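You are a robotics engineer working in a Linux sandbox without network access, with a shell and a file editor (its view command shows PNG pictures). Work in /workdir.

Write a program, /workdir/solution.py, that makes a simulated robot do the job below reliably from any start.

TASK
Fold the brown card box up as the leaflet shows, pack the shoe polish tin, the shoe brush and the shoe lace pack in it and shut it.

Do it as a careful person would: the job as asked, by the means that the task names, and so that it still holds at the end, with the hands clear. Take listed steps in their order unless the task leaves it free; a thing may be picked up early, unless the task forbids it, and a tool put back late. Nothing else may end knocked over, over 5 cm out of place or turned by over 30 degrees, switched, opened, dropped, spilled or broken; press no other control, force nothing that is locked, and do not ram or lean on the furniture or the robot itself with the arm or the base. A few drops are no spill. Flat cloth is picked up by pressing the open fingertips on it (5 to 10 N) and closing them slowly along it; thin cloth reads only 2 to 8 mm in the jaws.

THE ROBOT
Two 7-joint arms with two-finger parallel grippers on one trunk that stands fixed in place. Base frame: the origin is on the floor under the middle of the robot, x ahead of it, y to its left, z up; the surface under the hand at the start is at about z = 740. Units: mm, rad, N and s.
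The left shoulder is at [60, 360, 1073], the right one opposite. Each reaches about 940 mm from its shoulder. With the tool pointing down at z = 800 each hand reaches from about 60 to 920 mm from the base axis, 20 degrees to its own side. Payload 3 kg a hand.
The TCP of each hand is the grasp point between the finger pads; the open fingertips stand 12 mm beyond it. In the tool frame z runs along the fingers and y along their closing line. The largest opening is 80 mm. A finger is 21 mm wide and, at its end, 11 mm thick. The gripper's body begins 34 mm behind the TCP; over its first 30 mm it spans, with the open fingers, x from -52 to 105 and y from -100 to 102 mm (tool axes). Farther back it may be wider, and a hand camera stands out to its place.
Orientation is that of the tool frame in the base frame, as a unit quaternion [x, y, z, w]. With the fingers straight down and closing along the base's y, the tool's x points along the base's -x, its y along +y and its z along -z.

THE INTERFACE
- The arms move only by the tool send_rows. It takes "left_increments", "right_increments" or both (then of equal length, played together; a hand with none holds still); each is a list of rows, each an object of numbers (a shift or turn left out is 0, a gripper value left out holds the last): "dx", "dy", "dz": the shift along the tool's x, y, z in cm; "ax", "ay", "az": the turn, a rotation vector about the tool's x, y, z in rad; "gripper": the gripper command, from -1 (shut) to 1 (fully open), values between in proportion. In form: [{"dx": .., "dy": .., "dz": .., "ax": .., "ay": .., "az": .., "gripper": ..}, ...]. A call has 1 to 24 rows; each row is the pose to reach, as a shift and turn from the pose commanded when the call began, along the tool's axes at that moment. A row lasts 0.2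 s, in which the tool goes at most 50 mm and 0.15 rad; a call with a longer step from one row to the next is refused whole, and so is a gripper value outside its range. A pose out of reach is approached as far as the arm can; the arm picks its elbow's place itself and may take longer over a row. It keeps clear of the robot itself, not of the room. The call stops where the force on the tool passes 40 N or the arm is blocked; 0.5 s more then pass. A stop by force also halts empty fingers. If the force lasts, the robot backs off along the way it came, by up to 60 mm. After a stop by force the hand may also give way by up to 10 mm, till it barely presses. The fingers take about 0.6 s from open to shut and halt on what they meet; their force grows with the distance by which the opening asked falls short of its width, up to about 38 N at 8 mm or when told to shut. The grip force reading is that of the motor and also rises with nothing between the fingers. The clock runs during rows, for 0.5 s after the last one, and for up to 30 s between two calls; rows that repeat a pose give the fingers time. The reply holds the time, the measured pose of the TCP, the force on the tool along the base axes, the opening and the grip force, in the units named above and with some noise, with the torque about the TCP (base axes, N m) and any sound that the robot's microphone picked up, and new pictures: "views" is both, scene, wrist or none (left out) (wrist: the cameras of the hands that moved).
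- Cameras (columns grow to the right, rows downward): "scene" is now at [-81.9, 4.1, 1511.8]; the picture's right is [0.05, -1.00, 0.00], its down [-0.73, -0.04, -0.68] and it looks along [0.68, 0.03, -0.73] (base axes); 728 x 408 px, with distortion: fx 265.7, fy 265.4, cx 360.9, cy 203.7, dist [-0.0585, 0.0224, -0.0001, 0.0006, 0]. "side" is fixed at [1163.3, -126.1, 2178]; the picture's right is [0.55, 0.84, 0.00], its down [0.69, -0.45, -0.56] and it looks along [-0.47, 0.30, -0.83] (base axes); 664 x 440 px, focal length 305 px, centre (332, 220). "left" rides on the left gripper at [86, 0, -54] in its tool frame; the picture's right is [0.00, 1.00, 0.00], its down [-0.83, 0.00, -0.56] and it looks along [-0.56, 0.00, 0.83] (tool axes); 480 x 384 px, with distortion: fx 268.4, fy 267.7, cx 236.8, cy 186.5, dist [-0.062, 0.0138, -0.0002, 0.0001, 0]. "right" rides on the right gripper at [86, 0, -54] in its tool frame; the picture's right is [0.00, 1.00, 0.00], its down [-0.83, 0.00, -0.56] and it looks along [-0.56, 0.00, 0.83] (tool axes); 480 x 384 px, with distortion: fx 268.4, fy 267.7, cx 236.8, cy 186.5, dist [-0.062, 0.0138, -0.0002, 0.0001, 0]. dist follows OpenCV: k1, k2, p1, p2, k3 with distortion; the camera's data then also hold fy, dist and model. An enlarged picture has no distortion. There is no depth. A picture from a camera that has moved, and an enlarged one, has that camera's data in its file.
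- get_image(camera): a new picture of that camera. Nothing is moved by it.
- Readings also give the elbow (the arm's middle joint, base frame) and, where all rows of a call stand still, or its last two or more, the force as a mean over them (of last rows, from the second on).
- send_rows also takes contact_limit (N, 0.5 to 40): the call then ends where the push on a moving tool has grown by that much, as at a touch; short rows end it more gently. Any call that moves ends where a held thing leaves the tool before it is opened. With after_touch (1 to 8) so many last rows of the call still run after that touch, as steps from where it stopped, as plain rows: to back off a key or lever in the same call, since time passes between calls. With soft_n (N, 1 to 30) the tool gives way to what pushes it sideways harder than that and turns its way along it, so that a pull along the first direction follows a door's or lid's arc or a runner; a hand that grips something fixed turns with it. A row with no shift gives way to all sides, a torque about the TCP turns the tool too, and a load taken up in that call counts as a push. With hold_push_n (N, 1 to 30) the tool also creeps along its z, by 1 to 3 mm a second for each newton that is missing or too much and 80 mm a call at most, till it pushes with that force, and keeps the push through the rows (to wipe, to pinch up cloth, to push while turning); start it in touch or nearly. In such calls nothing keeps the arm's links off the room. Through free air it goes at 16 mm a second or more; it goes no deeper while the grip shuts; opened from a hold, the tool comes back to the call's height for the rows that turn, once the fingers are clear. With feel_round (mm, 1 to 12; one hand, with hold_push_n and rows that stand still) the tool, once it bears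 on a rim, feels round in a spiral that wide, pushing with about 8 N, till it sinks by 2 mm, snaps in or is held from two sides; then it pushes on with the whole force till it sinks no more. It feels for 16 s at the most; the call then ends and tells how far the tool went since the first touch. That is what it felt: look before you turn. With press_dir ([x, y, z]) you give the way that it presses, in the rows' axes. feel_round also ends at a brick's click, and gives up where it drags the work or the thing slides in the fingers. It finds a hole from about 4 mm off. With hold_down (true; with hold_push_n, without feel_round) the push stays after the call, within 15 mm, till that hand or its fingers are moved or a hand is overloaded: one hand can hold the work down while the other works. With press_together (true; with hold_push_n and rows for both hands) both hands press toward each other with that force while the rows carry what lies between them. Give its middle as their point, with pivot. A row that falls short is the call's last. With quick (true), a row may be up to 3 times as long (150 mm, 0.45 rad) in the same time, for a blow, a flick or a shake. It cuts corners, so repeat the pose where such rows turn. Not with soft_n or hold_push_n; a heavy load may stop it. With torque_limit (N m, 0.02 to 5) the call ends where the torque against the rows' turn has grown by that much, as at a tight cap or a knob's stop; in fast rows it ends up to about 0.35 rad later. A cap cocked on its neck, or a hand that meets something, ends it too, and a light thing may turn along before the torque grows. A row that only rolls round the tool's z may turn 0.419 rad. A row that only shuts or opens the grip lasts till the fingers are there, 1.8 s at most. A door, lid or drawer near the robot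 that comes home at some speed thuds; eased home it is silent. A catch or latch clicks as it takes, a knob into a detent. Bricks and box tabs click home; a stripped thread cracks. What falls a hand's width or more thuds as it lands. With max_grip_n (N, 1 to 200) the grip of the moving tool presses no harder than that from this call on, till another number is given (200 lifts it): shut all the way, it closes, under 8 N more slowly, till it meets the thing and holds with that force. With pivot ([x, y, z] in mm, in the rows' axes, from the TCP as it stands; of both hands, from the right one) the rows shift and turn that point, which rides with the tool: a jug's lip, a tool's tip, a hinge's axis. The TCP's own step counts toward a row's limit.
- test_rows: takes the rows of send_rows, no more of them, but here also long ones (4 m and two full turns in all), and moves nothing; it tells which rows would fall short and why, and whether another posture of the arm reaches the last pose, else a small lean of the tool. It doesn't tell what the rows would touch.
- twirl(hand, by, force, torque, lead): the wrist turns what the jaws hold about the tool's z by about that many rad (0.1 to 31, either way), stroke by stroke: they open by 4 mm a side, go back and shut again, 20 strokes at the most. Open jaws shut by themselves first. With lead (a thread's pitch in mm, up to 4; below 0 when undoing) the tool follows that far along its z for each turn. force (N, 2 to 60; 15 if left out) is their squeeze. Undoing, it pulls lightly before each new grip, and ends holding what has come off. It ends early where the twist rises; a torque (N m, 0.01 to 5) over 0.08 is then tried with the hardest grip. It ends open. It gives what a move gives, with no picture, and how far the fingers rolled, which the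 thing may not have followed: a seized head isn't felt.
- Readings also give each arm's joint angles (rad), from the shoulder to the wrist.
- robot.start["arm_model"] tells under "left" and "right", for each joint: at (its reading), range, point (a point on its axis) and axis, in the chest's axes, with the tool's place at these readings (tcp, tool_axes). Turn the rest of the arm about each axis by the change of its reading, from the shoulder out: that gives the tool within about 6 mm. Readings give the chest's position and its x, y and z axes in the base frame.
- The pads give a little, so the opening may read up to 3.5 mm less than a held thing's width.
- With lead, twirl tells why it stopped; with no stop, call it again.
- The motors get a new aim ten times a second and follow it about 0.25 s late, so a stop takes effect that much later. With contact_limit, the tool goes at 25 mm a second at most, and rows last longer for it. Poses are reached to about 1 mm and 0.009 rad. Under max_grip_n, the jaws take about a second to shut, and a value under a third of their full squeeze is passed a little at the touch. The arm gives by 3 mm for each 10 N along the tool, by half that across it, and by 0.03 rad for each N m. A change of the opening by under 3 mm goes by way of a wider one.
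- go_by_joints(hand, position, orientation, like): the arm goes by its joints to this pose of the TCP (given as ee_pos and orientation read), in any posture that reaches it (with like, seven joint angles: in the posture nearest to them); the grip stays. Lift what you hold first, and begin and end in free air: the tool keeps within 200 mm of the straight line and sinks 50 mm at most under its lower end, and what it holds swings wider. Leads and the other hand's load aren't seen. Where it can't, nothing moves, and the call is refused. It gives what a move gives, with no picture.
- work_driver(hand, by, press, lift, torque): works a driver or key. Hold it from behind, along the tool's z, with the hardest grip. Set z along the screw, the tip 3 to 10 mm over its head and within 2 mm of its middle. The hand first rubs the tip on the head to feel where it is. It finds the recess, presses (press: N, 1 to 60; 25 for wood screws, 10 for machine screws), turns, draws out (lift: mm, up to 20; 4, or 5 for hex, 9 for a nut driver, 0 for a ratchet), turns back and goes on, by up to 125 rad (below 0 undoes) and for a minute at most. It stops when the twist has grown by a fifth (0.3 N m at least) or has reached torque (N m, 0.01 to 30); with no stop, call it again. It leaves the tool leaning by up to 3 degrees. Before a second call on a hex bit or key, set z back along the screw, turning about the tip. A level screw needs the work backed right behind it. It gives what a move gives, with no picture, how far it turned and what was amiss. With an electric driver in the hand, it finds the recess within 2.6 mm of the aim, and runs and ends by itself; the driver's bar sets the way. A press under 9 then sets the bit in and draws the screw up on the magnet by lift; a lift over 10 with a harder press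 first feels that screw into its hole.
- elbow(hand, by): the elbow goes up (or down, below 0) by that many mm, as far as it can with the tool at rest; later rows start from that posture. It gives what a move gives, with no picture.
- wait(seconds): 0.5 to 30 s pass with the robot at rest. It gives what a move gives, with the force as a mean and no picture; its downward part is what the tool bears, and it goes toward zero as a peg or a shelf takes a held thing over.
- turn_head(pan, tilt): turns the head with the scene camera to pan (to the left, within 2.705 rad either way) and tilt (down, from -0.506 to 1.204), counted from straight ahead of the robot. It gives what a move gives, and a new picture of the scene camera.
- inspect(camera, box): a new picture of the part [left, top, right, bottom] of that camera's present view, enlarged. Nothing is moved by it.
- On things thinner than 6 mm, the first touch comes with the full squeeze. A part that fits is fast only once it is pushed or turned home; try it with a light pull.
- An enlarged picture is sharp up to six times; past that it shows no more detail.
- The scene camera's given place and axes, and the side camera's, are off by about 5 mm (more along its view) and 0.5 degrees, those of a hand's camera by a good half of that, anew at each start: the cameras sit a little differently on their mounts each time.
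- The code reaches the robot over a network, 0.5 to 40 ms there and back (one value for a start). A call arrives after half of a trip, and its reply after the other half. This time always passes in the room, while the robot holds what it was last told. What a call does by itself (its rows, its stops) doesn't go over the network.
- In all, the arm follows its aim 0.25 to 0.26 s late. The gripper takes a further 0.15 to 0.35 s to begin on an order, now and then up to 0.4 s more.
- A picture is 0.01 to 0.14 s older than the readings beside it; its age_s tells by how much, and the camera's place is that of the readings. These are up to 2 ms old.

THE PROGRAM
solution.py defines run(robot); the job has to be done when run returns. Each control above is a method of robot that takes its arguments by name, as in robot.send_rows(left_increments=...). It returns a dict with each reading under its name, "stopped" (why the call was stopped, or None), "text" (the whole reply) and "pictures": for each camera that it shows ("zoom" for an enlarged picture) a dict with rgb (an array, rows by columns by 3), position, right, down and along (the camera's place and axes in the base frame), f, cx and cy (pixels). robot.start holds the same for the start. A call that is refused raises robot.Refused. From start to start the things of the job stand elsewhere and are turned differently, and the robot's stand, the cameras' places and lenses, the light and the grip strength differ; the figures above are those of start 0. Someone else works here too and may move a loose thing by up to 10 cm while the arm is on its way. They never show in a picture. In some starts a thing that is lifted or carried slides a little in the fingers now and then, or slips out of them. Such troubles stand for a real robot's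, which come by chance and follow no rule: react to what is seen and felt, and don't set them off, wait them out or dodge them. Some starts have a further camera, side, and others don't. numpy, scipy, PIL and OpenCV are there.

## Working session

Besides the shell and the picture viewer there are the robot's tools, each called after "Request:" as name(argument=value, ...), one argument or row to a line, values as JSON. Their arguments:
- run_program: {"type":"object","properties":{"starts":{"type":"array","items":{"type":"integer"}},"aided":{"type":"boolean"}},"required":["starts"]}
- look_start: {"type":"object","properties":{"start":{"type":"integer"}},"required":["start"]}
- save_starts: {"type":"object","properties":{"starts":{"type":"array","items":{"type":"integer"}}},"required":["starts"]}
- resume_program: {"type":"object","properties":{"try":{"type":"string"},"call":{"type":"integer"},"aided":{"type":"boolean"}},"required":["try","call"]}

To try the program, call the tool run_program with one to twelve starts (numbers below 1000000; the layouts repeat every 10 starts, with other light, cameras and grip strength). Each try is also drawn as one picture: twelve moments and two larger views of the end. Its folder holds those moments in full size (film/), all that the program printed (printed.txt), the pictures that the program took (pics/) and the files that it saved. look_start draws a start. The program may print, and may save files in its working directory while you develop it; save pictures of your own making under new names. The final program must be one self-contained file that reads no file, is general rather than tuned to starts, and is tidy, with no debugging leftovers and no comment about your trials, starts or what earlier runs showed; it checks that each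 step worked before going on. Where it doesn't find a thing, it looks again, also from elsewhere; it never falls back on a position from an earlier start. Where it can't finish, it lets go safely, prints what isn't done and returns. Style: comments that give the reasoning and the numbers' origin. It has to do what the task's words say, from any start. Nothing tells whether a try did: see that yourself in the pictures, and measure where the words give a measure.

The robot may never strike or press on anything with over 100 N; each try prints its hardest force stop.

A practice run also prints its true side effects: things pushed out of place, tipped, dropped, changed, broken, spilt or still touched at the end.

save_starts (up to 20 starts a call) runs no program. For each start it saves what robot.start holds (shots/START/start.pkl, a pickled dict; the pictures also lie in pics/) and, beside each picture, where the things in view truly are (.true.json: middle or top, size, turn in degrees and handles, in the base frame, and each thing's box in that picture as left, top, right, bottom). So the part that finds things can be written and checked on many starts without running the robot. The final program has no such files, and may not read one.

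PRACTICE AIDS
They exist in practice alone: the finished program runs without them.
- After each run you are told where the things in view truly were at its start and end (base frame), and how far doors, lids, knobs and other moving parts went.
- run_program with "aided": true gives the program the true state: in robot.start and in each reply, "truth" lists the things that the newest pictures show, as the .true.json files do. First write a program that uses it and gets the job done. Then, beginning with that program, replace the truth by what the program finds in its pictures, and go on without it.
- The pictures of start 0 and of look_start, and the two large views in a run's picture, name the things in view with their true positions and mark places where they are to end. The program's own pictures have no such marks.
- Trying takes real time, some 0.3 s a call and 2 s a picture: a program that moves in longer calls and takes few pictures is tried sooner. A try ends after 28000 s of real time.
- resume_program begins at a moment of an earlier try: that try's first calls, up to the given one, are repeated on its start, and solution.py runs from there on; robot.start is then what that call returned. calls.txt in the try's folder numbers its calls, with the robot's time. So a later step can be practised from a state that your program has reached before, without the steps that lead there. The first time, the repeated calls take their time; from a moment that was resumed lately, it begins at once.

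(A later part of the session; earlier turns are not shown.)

```bash
cd /workdir; python3 dev/lg.py 051_start9 62 72 RbE,RfE,bW,fW | cut -c1-120; python3 dev/lg.py 051_start9 164 205 things | grep -E "put_in|make_room" | cut -c1-175
```

```text
62 hook_ears:16 R-26,-95,14 g0 | box586,28 y2 RbE=44 RfE=75 fW=84
63 hook_ears:18 R-43,-126,18 g0 | box586,28 y2 RbE=44 RfE=37 fW=81
64 hook_ears:19 R-69,-163,54 g0 | box586,28 y2 RbE=44 RfE=37
65 fold_ears:9 R-69,-163,55 g0 | box586,28 y2 RbE=44 RfE=37
66 sweep_ear:4 R26,-133,18 g0 | box586,28 y2 RbE=44 RfE=37
67 sweep_ear:6 R31,-58,17 g0 | box586,28 y2 RbE=156 RfE=37 bW=67
68 sweep_ear:7 | box586,28 y2 RbE=155 RfE=37 bW=67
69 sweep_ear:9 R4,-147,28 g0 | box587,28 y2 RbE=83 RfE=37
70 sweep_ear:4 R-36,-146,16 g0 | box587,28 y2 RbE=83 RfE=37
71 sweep_ear:6 R-26,-55,15 g0 | box586,28 y2 RbE=83 RfE=155 bW=68 fW=72
72 sweep_ear:7 | box586,28 y2 RbE=83 RfE=155 bW=68 fW=72
164 put_in:7 R-4,-56,84 g29 | box590,28 y1 pol[ 39. 305.   9.]/-87 bru[  19. -362.   11.]/-89 lac[ -3. -57.  86.]/-179
165 put_in:7 R-2,-32,85 g29 | box590,28 y1 pol[ 39. 305.   9.]/-87 bru[  19. -362.   11.]/-89 lac[ -2. -32.  87.]/-180
166 put_in:10 R-2,-31,70 g29 | box590,28 y1 pol[ 39. 305.   9.]/-87 bru[  19. -362.   11.]/-89 lac[ -2. -31.  72.]/-180
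167 put_in:11 R-3,-31,11 F0,-1,2 g29 | box590,28 y1 pol[ 39. 305.   9.]/-87 bru[  19. -362.   11.]/-89 lac[ -3. -31.  14.]/-180
168 put_in:17 R-3,-31,12 g38 | box590,28 y1 pol[ 39. 305.   9.]/-87 bru[  19. -362.   11.]/-89 lac[ -3. -31.  11.]/-180
169 put_in:18 R-3,-32,100 g38 | box590,28 y1 pol[ 39. 305.   9.]/-87 bru[  19. -362.   11.]/-89 lac[ -3. -31.  11.]/-180
170 put_in:19 R-3,-32,100 g80 | box590,28 y1 pol[ 39. 305.   9.]/-87 bru[  19. -362.   11.]/-89 lac[ -3. -31.  11.]/-180
179 put_in:7 R-4,-16,85 g25 | box590,28 y1 pol[ 39. 305.   9.]/-87 bru[ -1. -16.  87.]/-180 lac[ -3. -31.  11.]/-180
180 put_in:7 R-3,31,85 g25 | box590,28 y1 pol[ 39. 305.   9.]/-87 bru[-0. 31. 87.]/-180 lac[ -3. -31.  11.]/-180
181 put_in:10 R-3,31,70 g25 | box590,28 y1 pol[ 39. 305.   9.]/-87 bru[-0. 31. 72.]/-180 lac[ -3. -31.  11.]/-180
182 put_in:11 R-3,32,15 F-1,-1,4 g25 | box590,28 y1 pol[ 39. 305.   9.]/-87 bru[ 1. 32. 17.]/-179 lac[ -3. -31.  11.]/-180
183 put_in:17 R-2,32,15 F0,0,2 g34 | box590,28 y1 pol[ 39. 305.   9.]/-87 bru[ 1. 32. 13.]/-179 lac[ -3. -31.  11.]/-180
184 put_in:18 R-4,30,99 g34 | box590,28 y1 pol[ 39. 305.   9.]/-87 bru[ 1. 32. 13.]/-179 lac[ -3. -31.  11.]/-180
185 put_in:19 R-3,30,100 g80 | box590,28 y1 pol[ 39. 305.   9.]/-87 bru[ 1. 32. 13.]/-179 lac[ -3. -31.  11.]/-180
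188 make_room:2 L-4,2,74 g0 | box590,28 y1 pol[ 39. 305.   9.]/-87 bru[ 1. 32. 13.]/-179 lac[ -3. -31.  11.]/-180
189 make_room:3 L-4,2,35 g0 | box590,28 y1 pol[ 39. 305.   9.]/-87 bru[ 1. 32. 13.]/-179 lac[ -3. -31.  11.]/-180
190 make_room:4 L-3,2,13 g0 | box590,28 y1 pol[ 39. 305.   9.]/-87 bru[ 1. 32. 13.]/-179 lac[ -3. -31.  11.]/-180
191 make_room:5 L-3,2,14 g36 | box590,28 y1 pol[ 39. 305.   9.]/-87 bru[ 1. 50. 13.]/-180 lac[ -2. -44.  11.]/-180
192 make_room:6 L-3,2,14 g20 | box590,28 y1 pol[ 39. 305.   9.]/-87 bru[ 1. 50. 13.]/-180 lac[ -2. -44.  11.]/-180
193 make_room:7 L-4,3,101 g80 | box590,28 y1 pol[ 39. 305.   9.]/-87 bru[ 1. 50. 13.]/-180 lac[ -2. -44.  11.]/-180
199 put_in:7 L-2,3,85 g48 | box590,28 y1 pol[-4.  3. 84.]/-87 bru[ 1. 50. 13.]/-180 lac[ -2. -44.  11.]/-180
200 put_in:10 L-2,2,71 g48 | box590,28 y1 pol[-4.  2. 70.]/-87 bru[ 1. 50. 13.]/-180 lac[ -2. -44.  11.]/-180
201 put_in:11 L-2,2,27 g48 | box590,28 y1 pol[-4.  2. 26.]/-87 bru[ 1. 50. 13.]/-180 lac[ -2. -44.  11.]/-180
202 put_in:17 L-2,-9,26 g58 | box589,39 y1 pol[-3. -3. 11.]/-87 bru[ 1. 51. 13.]/-180 lac[ -1. -45.  11.]/-180
203 put_in:18 L-2,-9,99 g58 | box589,39 y1 pol[-3. -3. 11.]/-87 bru[ 1. 51. 13.]/-180 lac[ -1. -45.  11.]/-180
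204 put_in:19 L-2,-9,100 g80 | box589,39 y1 pol[-3. -3. 11.]/-87 bru[ 1. 51. 13.]/-180 lac[ -1. -45.  11.]/-180
```

```bash
cd /workdir; ls dev dev/v1; wc -l dev/v1/*.py; cat dev/mk.sh; ls runs | tail -5
```

```text
dev:
base.py
chk.py
e1.py
ev.py
fake.py
fake_hooks.py
kin.py
lg.py
m_steps_040.py
m_steps_043.py
m_steps_046.py
mk.sh
mont.py
sol_051.py
v1
v1_old
vis.py
vt.py

dev/v1:
a_motion.py
b_blank.py
c_vision.py
k_look.py
m_steps.py
y_dev.py
z_run.py
  171 dev/v1/a_motion.py
   46 dev/v1/b_blank.py
  359 dev/v1/c_vision.py
   90 dev/v1/k_look.py
  511 dev/v1/m_steps.py
  132 dev/v1/y_dev.py
    8 dev/v1/z_run.py
 1317 total
#!/bin/sh
cd /workdir; cat dev/v1/[a-z]_*.py > solution.py; python3 -m py_compile solution.py
050_start6
050_start7
050_start8
050_start9
051_start9
```

```bash
cd /workdir; cat dev/v1/a_motion.py dev/v1/b_blank.py
```

```text
import numpy as np
import cv2
from collections import namedtuple
from scipy.spatial.transform import Rotation

SIDE = {'left': 1, 'right': -1}
OTHER = {'left': 'right', 'right': 'left'}
DOWN = np.diag([-1.0, 1.0, -1.0])
TIP = 12.0
CARD = 2.0

Pose = namedtuple('Pose', 'tip yaw lean gap')


class Failure(Exception):
    """The job cannot go on."""


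class Stopped(Failure):
    """A move ended early."""


def turn(vector):
    return Rotation.from_rotvec(np.asarray(vector, float)).as_matrix()


def sind(a):
    return np.sin(np.radians(a))


def cosd(a):
    return np.cos(np.radians(a))


def axes(pose):
    return turn(np.radians([pose.lean[1], -pose.lean[0], 0])) @ turn([0, 0, np.radians(pose.yaw)]) @ DOWN


def blend(a, b, t):
    gap = b.gap if a.gap is None or b.gap is None else a.gap + (b.gap - a.gap) * t
    return Pose(a.tip + (b.tip - a.tip) * t, a.yaw + (b.yaw - a.yaw) * t, a.lean + (b.lean - a.lean) * t, gap)


def pose_from(hand, tip, frame, gap):
    z = frame[:, 2]
    slant = np.hypot(z[0], z[1])
    lean = np.degrees(np.arctan2(slant, -z[2])) * z[:2] / max(slant, 1e-9)
    flat = turn(np.radians([lean[1], -lean[0], 0])).T @ frame @ DOWN
    yaw = np.degrees(np.arctan2(flat[1, 0], flat[0, 0]))
    middle = -50.0 * SIDE[hand]
    return Pose(np.asarray(tip, float), (yaw - middle + 180) % 360 - 180 + middle, lean, gap)


class Arms:
    def __init__(self, robot):
        self.robot = robot
        self.reply = robot.start
        self.aim = {hand: self.measured(hand, self.gap(hand)) for hand in SIDE}
        self.mounts = {hand: np.zeros(6) for hand in SIDE}

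    def measured(self, hand, gap=None):
        frame = Rotation.from_quat(self.reply[hand + '_orientation']).as_matrix()
        return pose_from(hand, np.array(self.reply[hand + '_ee_pos']) + TIP * frame[:, 2], frame, gap)

    def gap(self, hand):
        return float(self.reply[hand + '_finger_gap'])

    def force(self, hand):
        return np.array(self.reply.get(hand + '_mean force', self.reply[hand + '_contact_force']), float)

    def rows(self, hand, poses):
        frame = axes(self.aim[hand])
        origin = self.aim[hand].tip - TIP * frame[:, 2]
        rows = []
        for pose in poses:
            goal = axes(pose)
            shift = frame.T @ (pose.tip - TIP * goal[:, 2] - origin) / 10
            spin = Rotation.from_matrix(frame.T @ goal).as_rotvec()
            row = dict(zip(('dx', 'dy', 'dz', 'ax', 'ay', 'az'), map(float, np.r_[shift, spin])))
            if pose.gap is not None:
                row['gripper'] = float(np.clip(pose.gap / 40 - 1, -1, 1))
            rows.append(row)
        return rows

    def steps(self, a, b, step):
        spin = Rotation.from_matrix(axes(a).T @ axes(b)).magnitude()
        spin = max(spin, np.radians(np.hypot(abs(b.yaw - a.yaw), np.linalg.norm(b.lean - a.lean))))
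        return int(max(1, np.ceil(np.linalg.norm(b.tip - a.tip) / step), np.ceil(spin / 0.135)))

    def attempt(self, step=40.0, **given):
        ways = {hand: given.pop(hand) for hand in SIDE if hand in given}
        ways = {hand: [way] if isinstance(way, Pose) else list(way) for hand, way in ways.items()}
        legs = max(len(way) for way in ways.values())
        paths = {hand: [] for hand in ways}
        at = {hand: self.aim[hand] for hand in ways}
        for leg in range(legs):
            goal = {hand: way[min(leg, len(way) - 1)] for hand, way in ways.items()}
            count = max(self.steps(at[hand], goal[hand], step) for hand in ways)
            for hand in ways:
                paths[hand] += [blend(at[hand], goal[hand], (k + 1) / count) for k in range(count)]
            at = goal
        total = len(next(iter(paths.values())))
        for first in range(0, total, 24):
            part = {hand: path[first:first + 24] for hand, path in paths.items()}
            options = dict(given)
            if first + 24 < total:
                options.pop('views', None)
            self.reply = self.robot.send_rows(**{hand + '_increments': self.rows(hand, poses) for hand, poses in part.items()}, **options)
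            if self.reply['stopped'] or 'out of reach' in self.reply['text']:
                for hand in SIDE if self.reply['stopped'] else part:
                    self.aim[hand] = self.measured(hand, self.aim[hand].gap)
                return False
            for hand, poses in part.items():
                gap = self.aim[hand].gap if poses[-1].gap is None else poses[-1].gap
                self.aim[hand] = poses[-1]._replace(gap=gap)
        return True

    def move(self, step=40.0, **given):
        if not self.attempt(step, **given):
            raise Stopped(self.reply['stopped'] or 'a pose is out of reach')

    def grip(self, hand, gap, **options):
        self.aim[hand] = self.aim[hand]._replace(gap=gap)
        self.move(**{hand: self.aim[hand]}, **options)
        return self.gap(hand)

    def wait(self, seconds):
        self.reply = self.robot.wait(seconds=seconds)

    def views(self):
        """The hands' pictures in the newest reply."""
        poses = {hand: self.measured(hand, self.gap(hand)) for hand in SIDE}
        return [View(picture, hand, self.mounts[hand], poses) for hand, picture in self.reply['pictures'].items() if hand in SIDE]

    def visit(self, step=40.0, **ways):
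        """Moves, lets the trunk settle for two rows, and gives the views of the hands that moved."""
        ways = {hand: [way] if isinstance(way, Pose) else list(way) for hand, way in ways.items()}
        legs = max(len(way) for way in ways.values()) + 2
        self.move(step, views='wrist', **{hand: way + way[-1:] * (legs - len(way)) for hand, way in ways.items()})
        return self.views()

    def raised(self, hand, by, gap=None):
        pose = self.aim[hand]
        return pose._replace(tip=pose.tip + [0, 0, by], gap=pose.gap if gap is None else gap)


class Box:
    def __init__(self, origin, yaw, angles=None):
        self.origin, self.yaw, self.angles = np.array(origin, float), float(yaw), angles or {}
        self.frame = turn([0, 0, np.radians(yaw)])

    def bent(self, angles):
        return Box(self.origin, self.yaw, {**self.angles, **angles})

    def point(self, u, v, h=0.0):
        return self.origin + self.frame @ [u, v, h]

    def local(self, x, y):
        return (np.array([x, y]) - self.origin[:2]) @ self.frame[:2, :2]

    def holds(self, place):
        return bool(np.all(np.abs(self.local(*place[:2])) < [47, 76]))

    def pose(self, u, v, h, yaw=0.0, lean=(0.0, 0.0), gap=None):
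        return Pose(self.point(u, v, h), self.yaw + yaw, self.frame[:2, :2] @ np.array(lean, float), gap)

    def rolled(self, hand, pose, v, degrees):
        spin = turn(self.frame[:, 0] * np.radians(degrees))
        pivot = self.point(0, v, 0)
        return pose_from(hand, pivot + spin @ (pose.tip - pivot), spin @ axes(pose), pose.gap)



def mirrored(half):
    return half + [(u, -v) for u, v in reversed(half)]


def strip(u0, u1, v0, v1):
    return [(u0, v0), (u1, v0), (u1, v1), (u0, v1)]


def blank_panels():
    """name: (parent, a point of its crease, the crease's axis, outline), all on the flat blank"""
    panels = {
        'base': (None, None, None, strip(-49, 49, -81, 81)),
        'front': ('base', (-48.5, 0), (0, 1), mirrored([(-48.5, 79), (-100.5, 79), (-100.5, 10.5), (-93, 7.4), (-90, 0.1)])),
        'back': ('base', (48.5, 0), (0, -1), strip(48.5, 101, -79, 79)),
        'lid': ('back', (101, 0), (0, -1), strip(101, 196, -73, 73)),
        'tuck': ('lid', (196, 0), (0, -1), mirrored([(196, 69), (226, 69), (236, 64), (240, 55)])),
    }
    ear = [(51, 79), (51, 119), (55, 123), (83.5, 123), (98, 98), (99.5, 79)]
    wing = [(103, 73), (107, 86), (117, 98), (129, 108), (144, 117), (176, 117), (191, 73)]
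    for side, s in SIDE.items():
        def add(name, parent, v, outline):
            panels[side + ' ' + name] = (parent, (0, v * s), (s, 0), [(a, b * s) for a, b in outline])
        add('front ear', 'front', 79, [(-u, v) for u, v in ear])
        add('back ear', 'back', 79, ear)
        add('outer', 'base', 81, strip(-49.5, 49.5, 81, 133))
        add('top', side + ' outer', 133, strip(-47, 47, 133, 138))
        add('inner', side + ' top', 138, [(-46, 138), (46, 138), (43, 188.5), (8.5, 188.5), (8.5, 190), (-8.5, 190), (-8.5, 188.5), (-43, 188.5)])
        add('wing', 'lid', 73, wing)
    return panels


PANELS = blank_panels()


def folded(angles):
    """name: (turn, shift) that takes each panel's middle plane from the flat blank to its folded place"""
    placed = {'base': (np.eye(3), np.array([0, 0, CARD / 2]))}
    for name, (parent, point, axis, _) in PANELS.items():
        if parent:
            spin, shift = placed[parent]
            fold = turn(np.radians(angles.get(name, 0.0)) * np.array([*axis, 0.0]))
            point = np.array([*point, 0.0])
            placed[name] = (spin @ fold, shift + spin @ (point - fold @ point))
    return placed
```

```bash
cd /workdir; cat dev/v1/c_vision.py
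```

```text
TABLE = 740.0


def blocks(gap):
    """Boxes (low corner, high corner; tool axes, from the fingertips) that enclose a hand."""
    fingers = [((-13, s * gap / 2 - 2 * s, 2), (13, s * (gap / 2 + 14), -24)) for s in (1, -1)]
    roots = [((-13, s * gap / 2 - 2 * s, -20), (13, s * (gap / 2 + 28), -48)) for s in (1, -1)]
    return fingers + roots + [((-33, -106, -42), (33, 106, -115))]


WRIST = [((-55, -20, -52), (108, 20, -100)), ((-55, -70, -110), (55, 95, -330))]


class View:
    """A picture of a hand's camera. mount is that camera's shift and turn from its given place."""

    def __init__(self, picture, hand, mount, poses):
        self.hand, self.mount = hand, mount
        self.given = np.array(picture['position'], float), np.column_stack([picture[k] for k in ('right', 'down', 'along')])
        self.focal = np.array([picture['f'], picture.get('fy', picture['f'])], float)
        self.centre = np.array([picture['cx'], picture['cy']], float)
        self.dist = np.array(picture.get('dist', np.zeros(5)), float)
        colour = np.log(cv2.GaussianBlur(np.float32(picture['rgb']), (0, 0), 0.7) + 6)
        self.warmth = colour[..., 0] - colour[..., 2]
        self.redness = colour[..., 0] - colour[..., 1]
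        self.light = colour.mean(axis=2)
        self.free = np.ones(self.light.shape, np.uint8)
        for name, pose in poses.items():
            for low, high in blocks(pose.gap) + ([] if name == hand else WRIST):
                grid = np.stack(np.meshgrid(*np.linspace(low, high, 7).T), -1).reshape(-1, 3)
                seen = self.local(pose.tip + grid @ axes(pose).T)
                seen = seen[seen[:, 2] > 0.4 * np.linalg.norm(seen, axis=1)]
                if len(seen) > 2:
                    cv2.fillConvexPoly(self.free, cv2.convexHull(np.int32(self.lens(seen))), 0)
        self.free = np.float32(cv2.erode(self.free, np.ones((7, 7), np.uint8), borderValue=0))
        self.warmth -= self.of_table(self.warmth)
        self.redness -= self.of_table(self.redness)
        self.light -= self.of_table(self.light)

    @property
    def position(self):
        return self.given[0] + self.given[1] @ self.mount[:3]

    @property
    def frame(self):
        return self.given[1] @ turn(np.radians(self.mount[3:]))

    def local(self, points):
        return (points - self.position) @ self.frame

    def lens(self, seen):
        flat = seen[..., :2] / np.maximum(seen[..., 2:], 1e-3)
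        x, y = flat[..., 0], flat[..., 1]
        r2 = np.minimum(x * x + y * y, 2.0)
        k1, k2, p1, p2, k3 = self.dist
        skew = np.stack([2 * p1 * x * y + p2 * (r2 + 2 * x * x), p1 * (r2 + 2 * y * y) + 2 * p2 * x * y], -1)
        bent = flat * (1 + r2 * (k1 + r2 * (k2 + r2 * k3)))[..., None] + np.clip(skew, -0.01, 0.01)
        return np.clip(bent * self.focal + self.centre, -5000, 5000)

    def pixels(self, points):
        return self.lens(self.local(points))

    @staticmethod
    def read(image, pixels):
        grid = np.float32(pixels).reshape(-1, pixels.shape[-2], 2)
        return cv2.remap(image, grid, None, cv2.INTER_LINEAR).reshape(pixels.shape[:-1])

    def of_table(self, image):
        """The table's value in one of the images: the table is the bluest thing in view."""
        pixels = self.pixels(ground(520, 880, -450, 450, 12, 0))
        seen = self.read(self.free, pixels) > 0.9
        if seen.sum() < 30:
            return float(np.median(image))
        warmth = self.read(self.warmth, pixels)[seen]
        return float(np.median(self.read(image, pixels)[seen][warmth < np.percentile(warmth, 8) + 0.12]))


def ground(x0, x1, y0, y1, step, height):
    x, y = np.meshgrid(np.arange(x0, x1, step), np.arange(y0, y1, step), indexing='ij')
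    return np.stack([x, y, np.full(x.shape, TABLE + height)], -1)


def blank_samples():
    """The blank as a map of panel numbers (1 mm cells), and points round every panel with their outward normals."""
    cells = np.full((500, 500), -1, np.int16)
    rim = []
    for number, (_, _, _, outline) in enumerate(PANELS.values()):
        outline = np.array(outline, float)
        cv2.fillPoly(cells, [np.int32(np.round((outline[:, ::-1] + 250) * 16))], number, shift=4)
        sense = np.sign(cv2.contourArea(np.float32(outline), oriented=True))
        for a, b in zip(outline, np.roll(outline, -1, axis=0)):
            length = np.linalg.norm(b - a)
            normal = sense * np.array([b[1] - a[1], a[0] - b[0]]) / length
            count = int(length // 4)
            rim += [(number, *(a + (b - a) * (k + 0.5) / count), 0, *normal, 0) for k in range(count if count > 1 else 0)]
    rim = np.array(rim)
    return cells, rim[:, 0].astype(int), rim[:, 1:4], rim[:, 4:]


CELLS, RIM_PANEL, RIM_POINT, RIM_NORMAL = blank_samples()


def placed(box):
    """Every panel's turn and shift in the base frame."""
    panels = folded(box.angles).values()
    return (np.array([box.frame @ spin for spin, _ in panels]), np.array([box.point(*shift) for _, shift in panels]))


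def carried(panels, numbers, points):
    return np.einsum('nij,nj->ni', panels[0][numbers], points) + panels[1][numbers]


def first_hit(panels, eye, points):
    """For the rays from the eye through the points: how far the nearest panel lies, and which it is."""
    rays = points - eye
    rays /= np.linalg.norm(rays, axis=1, keepdims=True)
    nearest, which = np.full(len(rays), np.inf), np.full(len(rays), -1)
    for number, (spin, shift) in enumerate(zip(*panels)):
        start, way = (eye - shift) @ spin, rays @ spin
        far = -start[2] / np.where(np.abs(way[:, 2]) < 1e-6, 1e-6, way[:, 2])
        cell = np.int32(np.clip(start[:2] + far[:, None] * way[:, :2] + 250.5, 0, 499))
        hit = (CELLS[cell[:, 0], cell[:, 1]] == number) & (far > 0) & (far < nearest)
        nearest[hit], which[hit] = far[hit], number
    return nearest, which


Edges = namedtuple('Edges', 'panel point pixel across outline')


def edges(view, box):
    """The edges of the card that the view should show; outline marks those with no card behind them."""
    panels, eye = placed(box), view.position
    spin = panels[0][RIM_PANEL]
    middle = carried(panels, RIM_PANEL, RIM_POINT)
    sight = middle - eye
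    depth = np.linalg.norm(sight, axis=1)
    outward, face = np.einsum('nij,nj->ni', spin, RIM_NORMAL), spin[:, :, 2]
    along = np.cross(face, outward)
    away = np.cross(along, sight)
    away *= (np.sign(np.sum(away * outward, axis=1)) / np.maximum(np.linalg.norm(away, axis=1), 1e-6))[:, None]
    # Of the two faces of the card, the one that sticks out farther in the picture makes the edge.
    point = RIM_POINT + np.outer(np.sign(np.sum(away * face, axis=1)), [0, 0, CARD / 2])
    edge = carried(panels, RIM_PANEL, point)
    pixel = view.pixels(edge)
    tangent, beyond = view.pixels(edge + along) - pixel, view.pixels(edge + away) - pixel
    size = np.linalg.norm(tangent, axis=1)
    across = tangent[:, ::-1] * [1, -1] / np.maximum(size, 1e-6)[:, None]
    across *= np.sign(np.sum(across * beyond, axis=1))[:, None]
    before, _ = first_hit(panels, eye, edge)
    behind, other = first_hit(panels, eye, edge + 3.5 * away)
    flush = (other >= 0) & (np.abs(behind - depth) < 8) & (np.abs(np.sum(panels[0][other][:, :, 2] * face, axis=1)) > 0.85)
    shown = (before > depth - 4) & (behind > depth - 8) & ~flush & (size * depth > 0.4 * view.focal[0])
    shown &= view.read(view.free, pixel) > 0.9
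    return Edges(RIM_PANEL[shown], point[shown], pixel[shown], across[shown], other[shown] < 0)


def contrast(view, found, offsets):
    """How strong an edge the picture has at these offsets (pixels) across each expected edge; 1 is a plain one."""
    def profile(image, shift):
        middle = found.pixel[:, None] + (offsets + shift)[None, :, None] * found.across[:, None]
        side = 1.5 * found.across[:, None, ::-1] * [1, -1]
        return sum(view.read(image, middle + k * side) for k in (-1, 0, 1)) / 3
    warm = (profile(view.warmth, -1) - profile(view.warmth, 1)) / 0.12
    shade = np.abs(profile(view.light, -1) - profile(view.light, 1)) / 0.08
    return np.where(found.outline[:, None], warm, shade) * (profile(view.free, 0) > 0.9)


def matched(view, found, reach):
    """The offset of the best edge near each expected one, and whether there is one."""
    offsets = np.arange(-reach, reach + 0.1, 0.5)
    strength = contrast(view, found, offsets)
    peak = (strength[:, 1:-1] >= strength[:, :-2]) & (strength[:, 1:-1] > strength[:, 2:])
    best = 1 + np.argmax(peak * np.minimum(strength[:, 1:-1], 3) * np.exp(-(offsets[1:-1] / reach) ** 2), axis=1)
    low, top, high = (strength[np.arange(len(best)), best + k] for k in (-1, 0, 1))
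    offset = offsets[best] + 0.25 * np.clip((high - low) / np.maximum(2 * top - low - high, 1e-6), -1, 1)
    return offset, (top > 0.8) & (top >= low) & (top >= high)


def refine(views, box, hinges=(), mounts=(), reaches=(8, 5, 3, 2.5)):
    """Fits the box's place, these hinges' angles and these cameras' mounts to the edges in the views.
    Gives the box and the share of its outline that the pictures confirm."""
    hinges = list(hinges)

    def build(values):
        for k, mount in enumerate(mounts):
            mount[:] = values[3 + len(hinges) + 6 * k:][:6]
        return Box([*values[:2], TABLE], values[2], {**box.angles, **dict(zip(hinges, values[3:]))})

    values = np.r_[box.origin[:2], box.yaw, [box.angles.get(name, 0.0) for name in hinges], np.ravel(mounts)]
    expected = np.r_[values[:3 + len(hinges)], np.zeros(6 * len(mounts))]
    # How far each value may be off: the cameras by 3 mm and 0.3 degrees (the robot's data).
    spread = np.r_[20, 20, 10, np.full(len(hinges), 4.0), np.tile([3, 3, 3, 0.3, 0.3, 0.3], len(mounts))]
    share = 0.0
    for reach in reaches:
        found = [edges(view, build(values)) for view in views]
        seen = [(view, part) for view, part in zip(views, found) if len(part.panel)]
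        if not seen:
            break
        offset, good = map(np.concatenate, zip(*[matched(view, part, reach) for view, part in seen]))
        outline = np.concatenate([part.outline for _, part in seen])

        def moved(trial):
            panels = placed(build(trial))
            return np.concatenate([np.sum((view.pixels(carried(panels, part.panel, part.point)) - part.pixel) * part.across, axis=1)
                                   for view, part in seen])
        slope = np.column_stack([moved(values + 0.05 * unit) / 0.05 for unit in np.eye(len(values))])
        change, miss = np.zeros(len(values)), offset
        for scale in (reach / 2, reach / 3, reach / 4, reach / 5):
            weight = good * np.where(outline, 1.0, 0.25) / (1 + (miss / scale) ** 2)
            change = np.linalg.solve(slope.T @ (weight[:, None] * slope) + np.diag(spread ** -2.0),
                                     slope.T @ (weight * offset) + (expected - values) / spread ** 2)
            miss = offset - slope @ change
        values = values + change
        share = np.sum(good & outline & (np.abs(miss) < 1.5)) / max(outline.sum(), 60)
    return build(values), share


def search(views, box, shift, swing):
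    """The place within shift mm and swing degrees at which the box best covers the card colour in the views."""
    cells = np.argwhere(CELLS[::14, ::14] >= 0) * 14
    points = np.c_[cells - 250, np.zeros(len(cells))]
    points = carried(placed(Box(np.zeros(3), 0, box.angles)), CELLS[cells[:, 0], cells[:, 1]], points)
    # Card counts for a place, table against it, and what is hidden or out of view neither way.
    votes = [cv2.GaussianBlur(view.free * np.clip((view.warmth - 0.32) / 0.1, -1.5, 1), (0, 0), 2) for view in views]
    for step, shift, swing in ((14, shift, swing), (4, 12, 6)):
        moves = np.arange(-(shift // step), shift // step + 1) * step
        moves = np.stack(np.meshgrid(moves, moves, [0]), -1).reshape(-1, 1, 3)
        trials = []
        for yaw in box.yaw + np.arange(-(2 * swing // step), 2 * swing // step + 1) * step / 2:
            cloud = box.origin + moves + points @ turn([0, 0, np.radians(yaw)]).T
            score = sum(view.read(vote, view.pixels(cloud)).mean(axis=1) for view, vote in zip(views, votes))
            score = score - 2e-4 * np.linalg.norm(moves[:, 0], axis=1)
            trials.append((score.max(), yaw, box.origin + moves[score.argmax(), 0]))
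        _, yaw, origin = max(trials, key=lambda trial: trial[0])
        box = Box(origin, yaw, box.angles)
    return box


def panels_under(hinge):
    names = {hinge}
    for name, (parent, _, _, _) in PANELS.items():
        if parent in names:
            names.add(name)
    return [number for number, name in enumerate(PANELS) if name in names]


def swung(views, box, hinge):
    """The box with this hinge at the angle whose edges the views bear out best."""
    moving, middle = panels_under(hinge), box.angles.get(hinge, 0.0)
    trials = []
    for angle in np.arange(24 if 'ear' in hinge else 0, middle + 31, 3.0):
        trial = box.bent({hinge: angle})
        score = -0.03 * abs(angle - middle)
        for view in views:
            found = edges(view, trial)
            found = Edges(*(part[np.isin(found.panel, moving)] for part in found))
            if len(found.panel):
                score += np.sum(np.minimum(contrast(view, found, np.arange(-1.5, 1.6, 0.5)).max(axis=1), 2) - 1)
        trials.append((score, trial))
    return max(trials, key=lambda trial: trial[0])[1]


def locate(views, box, hinges=()):
    best = None
    for start in (lambda: box, lambda: search(views, box, 126, 28)):
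        found, _ = refine(views, start(), reaches=(12, 8, 5))
        for hinge in hinges:
            found = swung(views, found, hinge)
        found, share = refine(views, found, hinges, reaches=(5, 3, 2.5))
        if best is None or share > best[1]:
            best = found, share
        if share > 0.8:
            break
    return best


def table_edge(views):
    """The table's near edge as (x at y = 0, slope), from views that look down on it from above the table."""
    grid = ground(380, 640, -300, 300, 2, 0)
    points = []
    for view in views:
        pixels = view.pixels(grid)
        warmth = cv2.blur(view.read(view.warmth, pixels), (5, 1))
        plain = (np.abs(warmth) < 0.09) & (view.read(view.free, pixels) > 0.9)
        floor = (warmth > 0.12) & (warmth < 0.5) & (view.read(view.free, pixels) > 0.9)
        rise = (warmth[:-6] - warmth[6:]) * (floor[:-6] & plain[6:])
        steep = (warmth[2:-4] - warmth[4:-2]) * (rise > 0.1)
        points += [grid[row + 3, column, :2] for column, row in enumerate(steep.argmax(axis=0)) if steep[row, column] > 0]
    if len(points) < 40:
        return None
    x, y = np.array(points).T
    near = np.abs(x - np.median(x)) < 25
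    for limit in (8, 4, 3):
        if near.sum() < 30:
            return None
        slope, offset = np.polyfit(y[near], x[near], 1)
        near = np.abs(x - offset - slope * y) < limit
    return offset, slope


Shape = namedtuple('Shape', 'length width corner low high')
# The coloured part of each thing: upright, and lying on its side.
SHAPES = {'lace pack': (Shape(60, 30, 1, 0, 18), Shape(60, 18, 1, 0, 30)),
          'brush': (Shape(80, 26, 8, 13, 21), Shape(80, 11, 3, 2, 24))}
RING, TIN_TOP = 20.5, 19.0


def covered(view, box):
    """The pixels that the card takes up."""
    mask = np.zeros(view.free.shape, np.uint8)
    for (_, _, _, outline), spin, shift in zip(PANELS.values(), *placed(box)):
        cv2.fillPoly(mask, [np.int32(view.pixels(np.c_[outline, np.zeros(len(outline))] @ spin.T + shift))], 1)
    return np.float32(cv2.dilate(mask, np.ones((7, 7), np.uint8)))


def spot_tin(view, box):
    radius = np.hypot(*np.mgrid[-27:28, -27:28])
    ring, beside = np.abs(radius - RING) < 1, np.abs(np.abs(radius - RING) - 4) < 1
    best, found = 0.4, None
    for height in (TIN_TOP, TIN_TOP + 12, TIN_TOP + 24):
        grid = ground(500, 880, -520, 520, 1, height)
        pixels = view.pixels(grid)
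        lines = np.minimum(cv2.morphologyEx(view.read(view.warmth, pixels), cv2.MORPH_TOPHAT, np.ones((7, 7), np.uint8)) / 0.12, 1)
        score = cv2.filter2D(lines * view.read(view.free, pixels), -1, ring / ring.sum() - beside / beside.sum())
        place = np.r_[grid[np.unravel_index(score.argmax(), score.shape)][:2], 0]
        if score.max() > best and (height == TIN_TOP or box.holds(place)):
            best, found = score.max(), place
    return found


def spot(view, box, name):
    """Where this thing lies, as (x, y, yaw of its length), or None."""
    if name == 'tin':
        return spot_tin(view, box)
    on_card = covered(view, box)
    red = cv2.morphologyEx(np.uint8(view.redness > np.where(on_card, 0.55, 0.45)), cv2.MORPH_CLOSE, np.ones((5, 5), np.uint8))
    wood = np.uint8(np.where(on_card, view.warmth + 0.27 * view.light > 0.6, view.warmth > 0.4)) & ~cv2.dilate(red, np.ones((7, 7), np.uint8))
    mask = cv2.morphologyEx(red if name == 'lace pack' else wood, cv2.MORPH_OPEN, np.ones((3, 3), np.uint8)) * view.free
    bearings = np.arange(0, 360, 5.0)
    ways = np.c_[cosd(bearings), sind(bearings)]
    turned = bearings - np.arange(0, 180)[:, None]
    best, found = 2.5, None
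    for length, width, corner, low, high in SHAPES[name]:
        grid = ground(500, 880, -520, 520, 1, (low + high) / 2)
        plan = (length / 2 - corner) * np.abs(cosd(turned)) + (width / 2 - corner) * np.abs(sind(turned)) + corner
        for blob in cv2.findContours(np.uint8(view.read(mask, view.pixels(grid)) > 0.5), cv2.RETR_EXTERNAL, cv2.CHAIN_APPROX_SIMPLE)[0]:
            if cv2.contourArea(blob) < max(500, 0.7 * cv2.contourArea(cv2.convexHull(blob))):
                continue
            # How far the blob reaches each way: its odd part is its place, its even part its plan plus its height seen aslant.
            reach = (grid[blob[:, 0, 1], blob[:, 0, 0], :2] @ ways.T).max(axis=0)
            middle = 2 * reach @ ways / len(ways)
            sight = np.r_[middle, grid[0, 0, 2]] - view.position
            miss = reach - ways @ middle - np.abs(ways @ sight[:2]) * (high - low) / 2 / -sight[2] - plan
            error = np.sqrt(miss.var(axis=1) + 0.3 * miss.mean(axis=1) ** 2)
            if error.min() < best:
                best, found = error.min(), np.r_[middle, error.argmin()]
    return found
```

```bash
cd /workdir; cat dev/v1/k_look.py
```

```text
OVERHANG = 74.0


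def station(box, hand, yaw=0, lean=0, gap=0):
    """Beside the box, where the hand can turn without reaching the card."""
    s = SIDE[hand]
    return box.pose(-45, 215 * s, 120, yaw * s, (0, -lean * s), gap)


def lookout(box, hand, out=125):
    return box.pose(-45, out * SIDE[hand], 170, 0, (0, 0), 0)


def flank(box, hand, out=125):
    return box.pose(-20, (out + 45) * SIDE[hand], 150, -90 * SIDE[hand], (0, 0), 0)


def look(a, box, angles=None, hinges=(), hands=SIDE):
    """Looks at the box, which should have these angles by now, and measures its place and these hinges."""
    angles = angles or {}
    box, views = box.bent(angles), []
    for post in (lookout, flank):
        views += a.visit(**{hand: [station(box, hand), post(box, hand, 125 if len(hands) == 2 else 175)] for hand in hands})
        found, share = locate(views, box, [*angles, *hinges])
        if share > 0.8 and all(abs(found.angles[hinge] - angle) < 7 for hinge, angle in angles.items()):
            break
    return found


def withdraw(a, box, hands=SIDE):
    """Lets go, draws the hands back along their fingers, and takes them up and round to their stations."""
    ways = {}
    for hand in hands:
        loose = a.aim[hand]._replace(gap=min(a.gap(hand) + 16, 80))
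        back = loose._replace(tip=loose.tip - 70 * axes(loose)[:, 2])
        rest = station(box, hand)
        up = back._replace(tip=np.r_[back.tip[:2], max(back.tip[2], rest.tip[2])])
        ways[hand] = [loose] * 4 + [back, up, rest._replace(tip=np.r_[rest.tip[:2], up.tip[2]]), rest]
    a.move(step=20, max_grip_n=200, **ways)


def achieve(a, box, act, angles, least, hinges=(), hands=SIDE):
    """Acts and looks till the hinges in angles stand at least at this angle, three times at the most."""
    for attempt in range(3):
        try:
            act(a, box)
        except Stopped:
            withdraw(a, box, hands)
        box = look(a, box, angles, hinges, hands)
        if all(box.angles[hinge] > least for hinge in angles):
            return box
    raise Failure('the %s would not stay folded' % ' and the '.join(angles))


def survey(a):
    views = a.views()
    box = search(views, Box([640, 0, TABLE], 0), 160, 70)
    box, _ = refine(views, box, reaches=(12, 8, 5))
    stand = Box(box.origin, 0)
    views += a.visit(**{hand: stand.pose(-40, 130 * s, 190, 0, gap=0) for hand, s in SIDE.items()})
    across = a.visit(**{hand: stand.pose(40, 110 * s, 190, -90 * s, gap=0) for hand, s in SIDE.items()})
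    box, share = refine(views + across, box, mounts=list(a.mounts.values()), reaches=(12, 8, 5, 3, 2.5))
    edge, slope = table_edge(across)
    sides = [place[1] for view in views[2:] for place in (spot(view, box, name) for name in WIDTH) if place is not None]
    lane = (min([y for y in sides if y > box.origin[1]] + [340]) + max([y for y in sides if y < box.origin[1]] + [-340])) / 2
    lane = np.clip(lane, -30, 30)
    return box, Box([edge + slope * lane + OVERHANG, lane, TABLE], 0)


def drag(a, box, goal):
    """both hands press on the side flaps and slide the blank"""
    def at(b, hand, h):
        short = goal.origin[0] - OVERHANG + 25 - b.point(0, 150 * SIDE[hand])[0]
        return b.pose(np.clip(short, 0, 32), 150 * SIDE[hand], h, yaw=-b.yaw, gap=0)
    for attempt in range(10):
        views = a.visit(**{hand: at(box, hand, 150) for hand in SIDE})
        box, share = locate(views, box)
        if np.all(np.abs(goal.origin - box.origin) < [5, 10, 1]) and abs(goal.yaw - box.yaw) < 2.5:
            return box
        part = min(1, 80 / max(np.linalg.norm(goal.point(0, 150 * s) - box.point(0, 150 * s)) for s in SIDE.values()))
        shift, swing = part * (goal.origin - box.origin), part * (goal.yaw - box.yaw)
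        way = [Box(box.origin + shift * [1.25 * t, 1.1 * min(1, 2 * t), 0], box.yaw + 1.25 * swing * t) for t in np.arange(1, 9) / 8]
        a.move(**{hand: at(box, hand, 25) for hand in SIDE})
        if a.attempt(step=8, **{hand: at(box, hand, 6) for hand in SIDE}) and a.attempt(step=3, **{hand: at(box, hand, -1.5) for hand in SIDE}):
            a.attempt(step=5, **{hand: [at(b, hand, -1.5) for b in way] for hand in SIDE})
        a.move(step=15, **{hand: a.raised(hand, 30) for hand in SIDE})
        box = Box(box.origin + shift, box.yaw + swing)
    raise Failure('the blank would not slide to the table edge')
```

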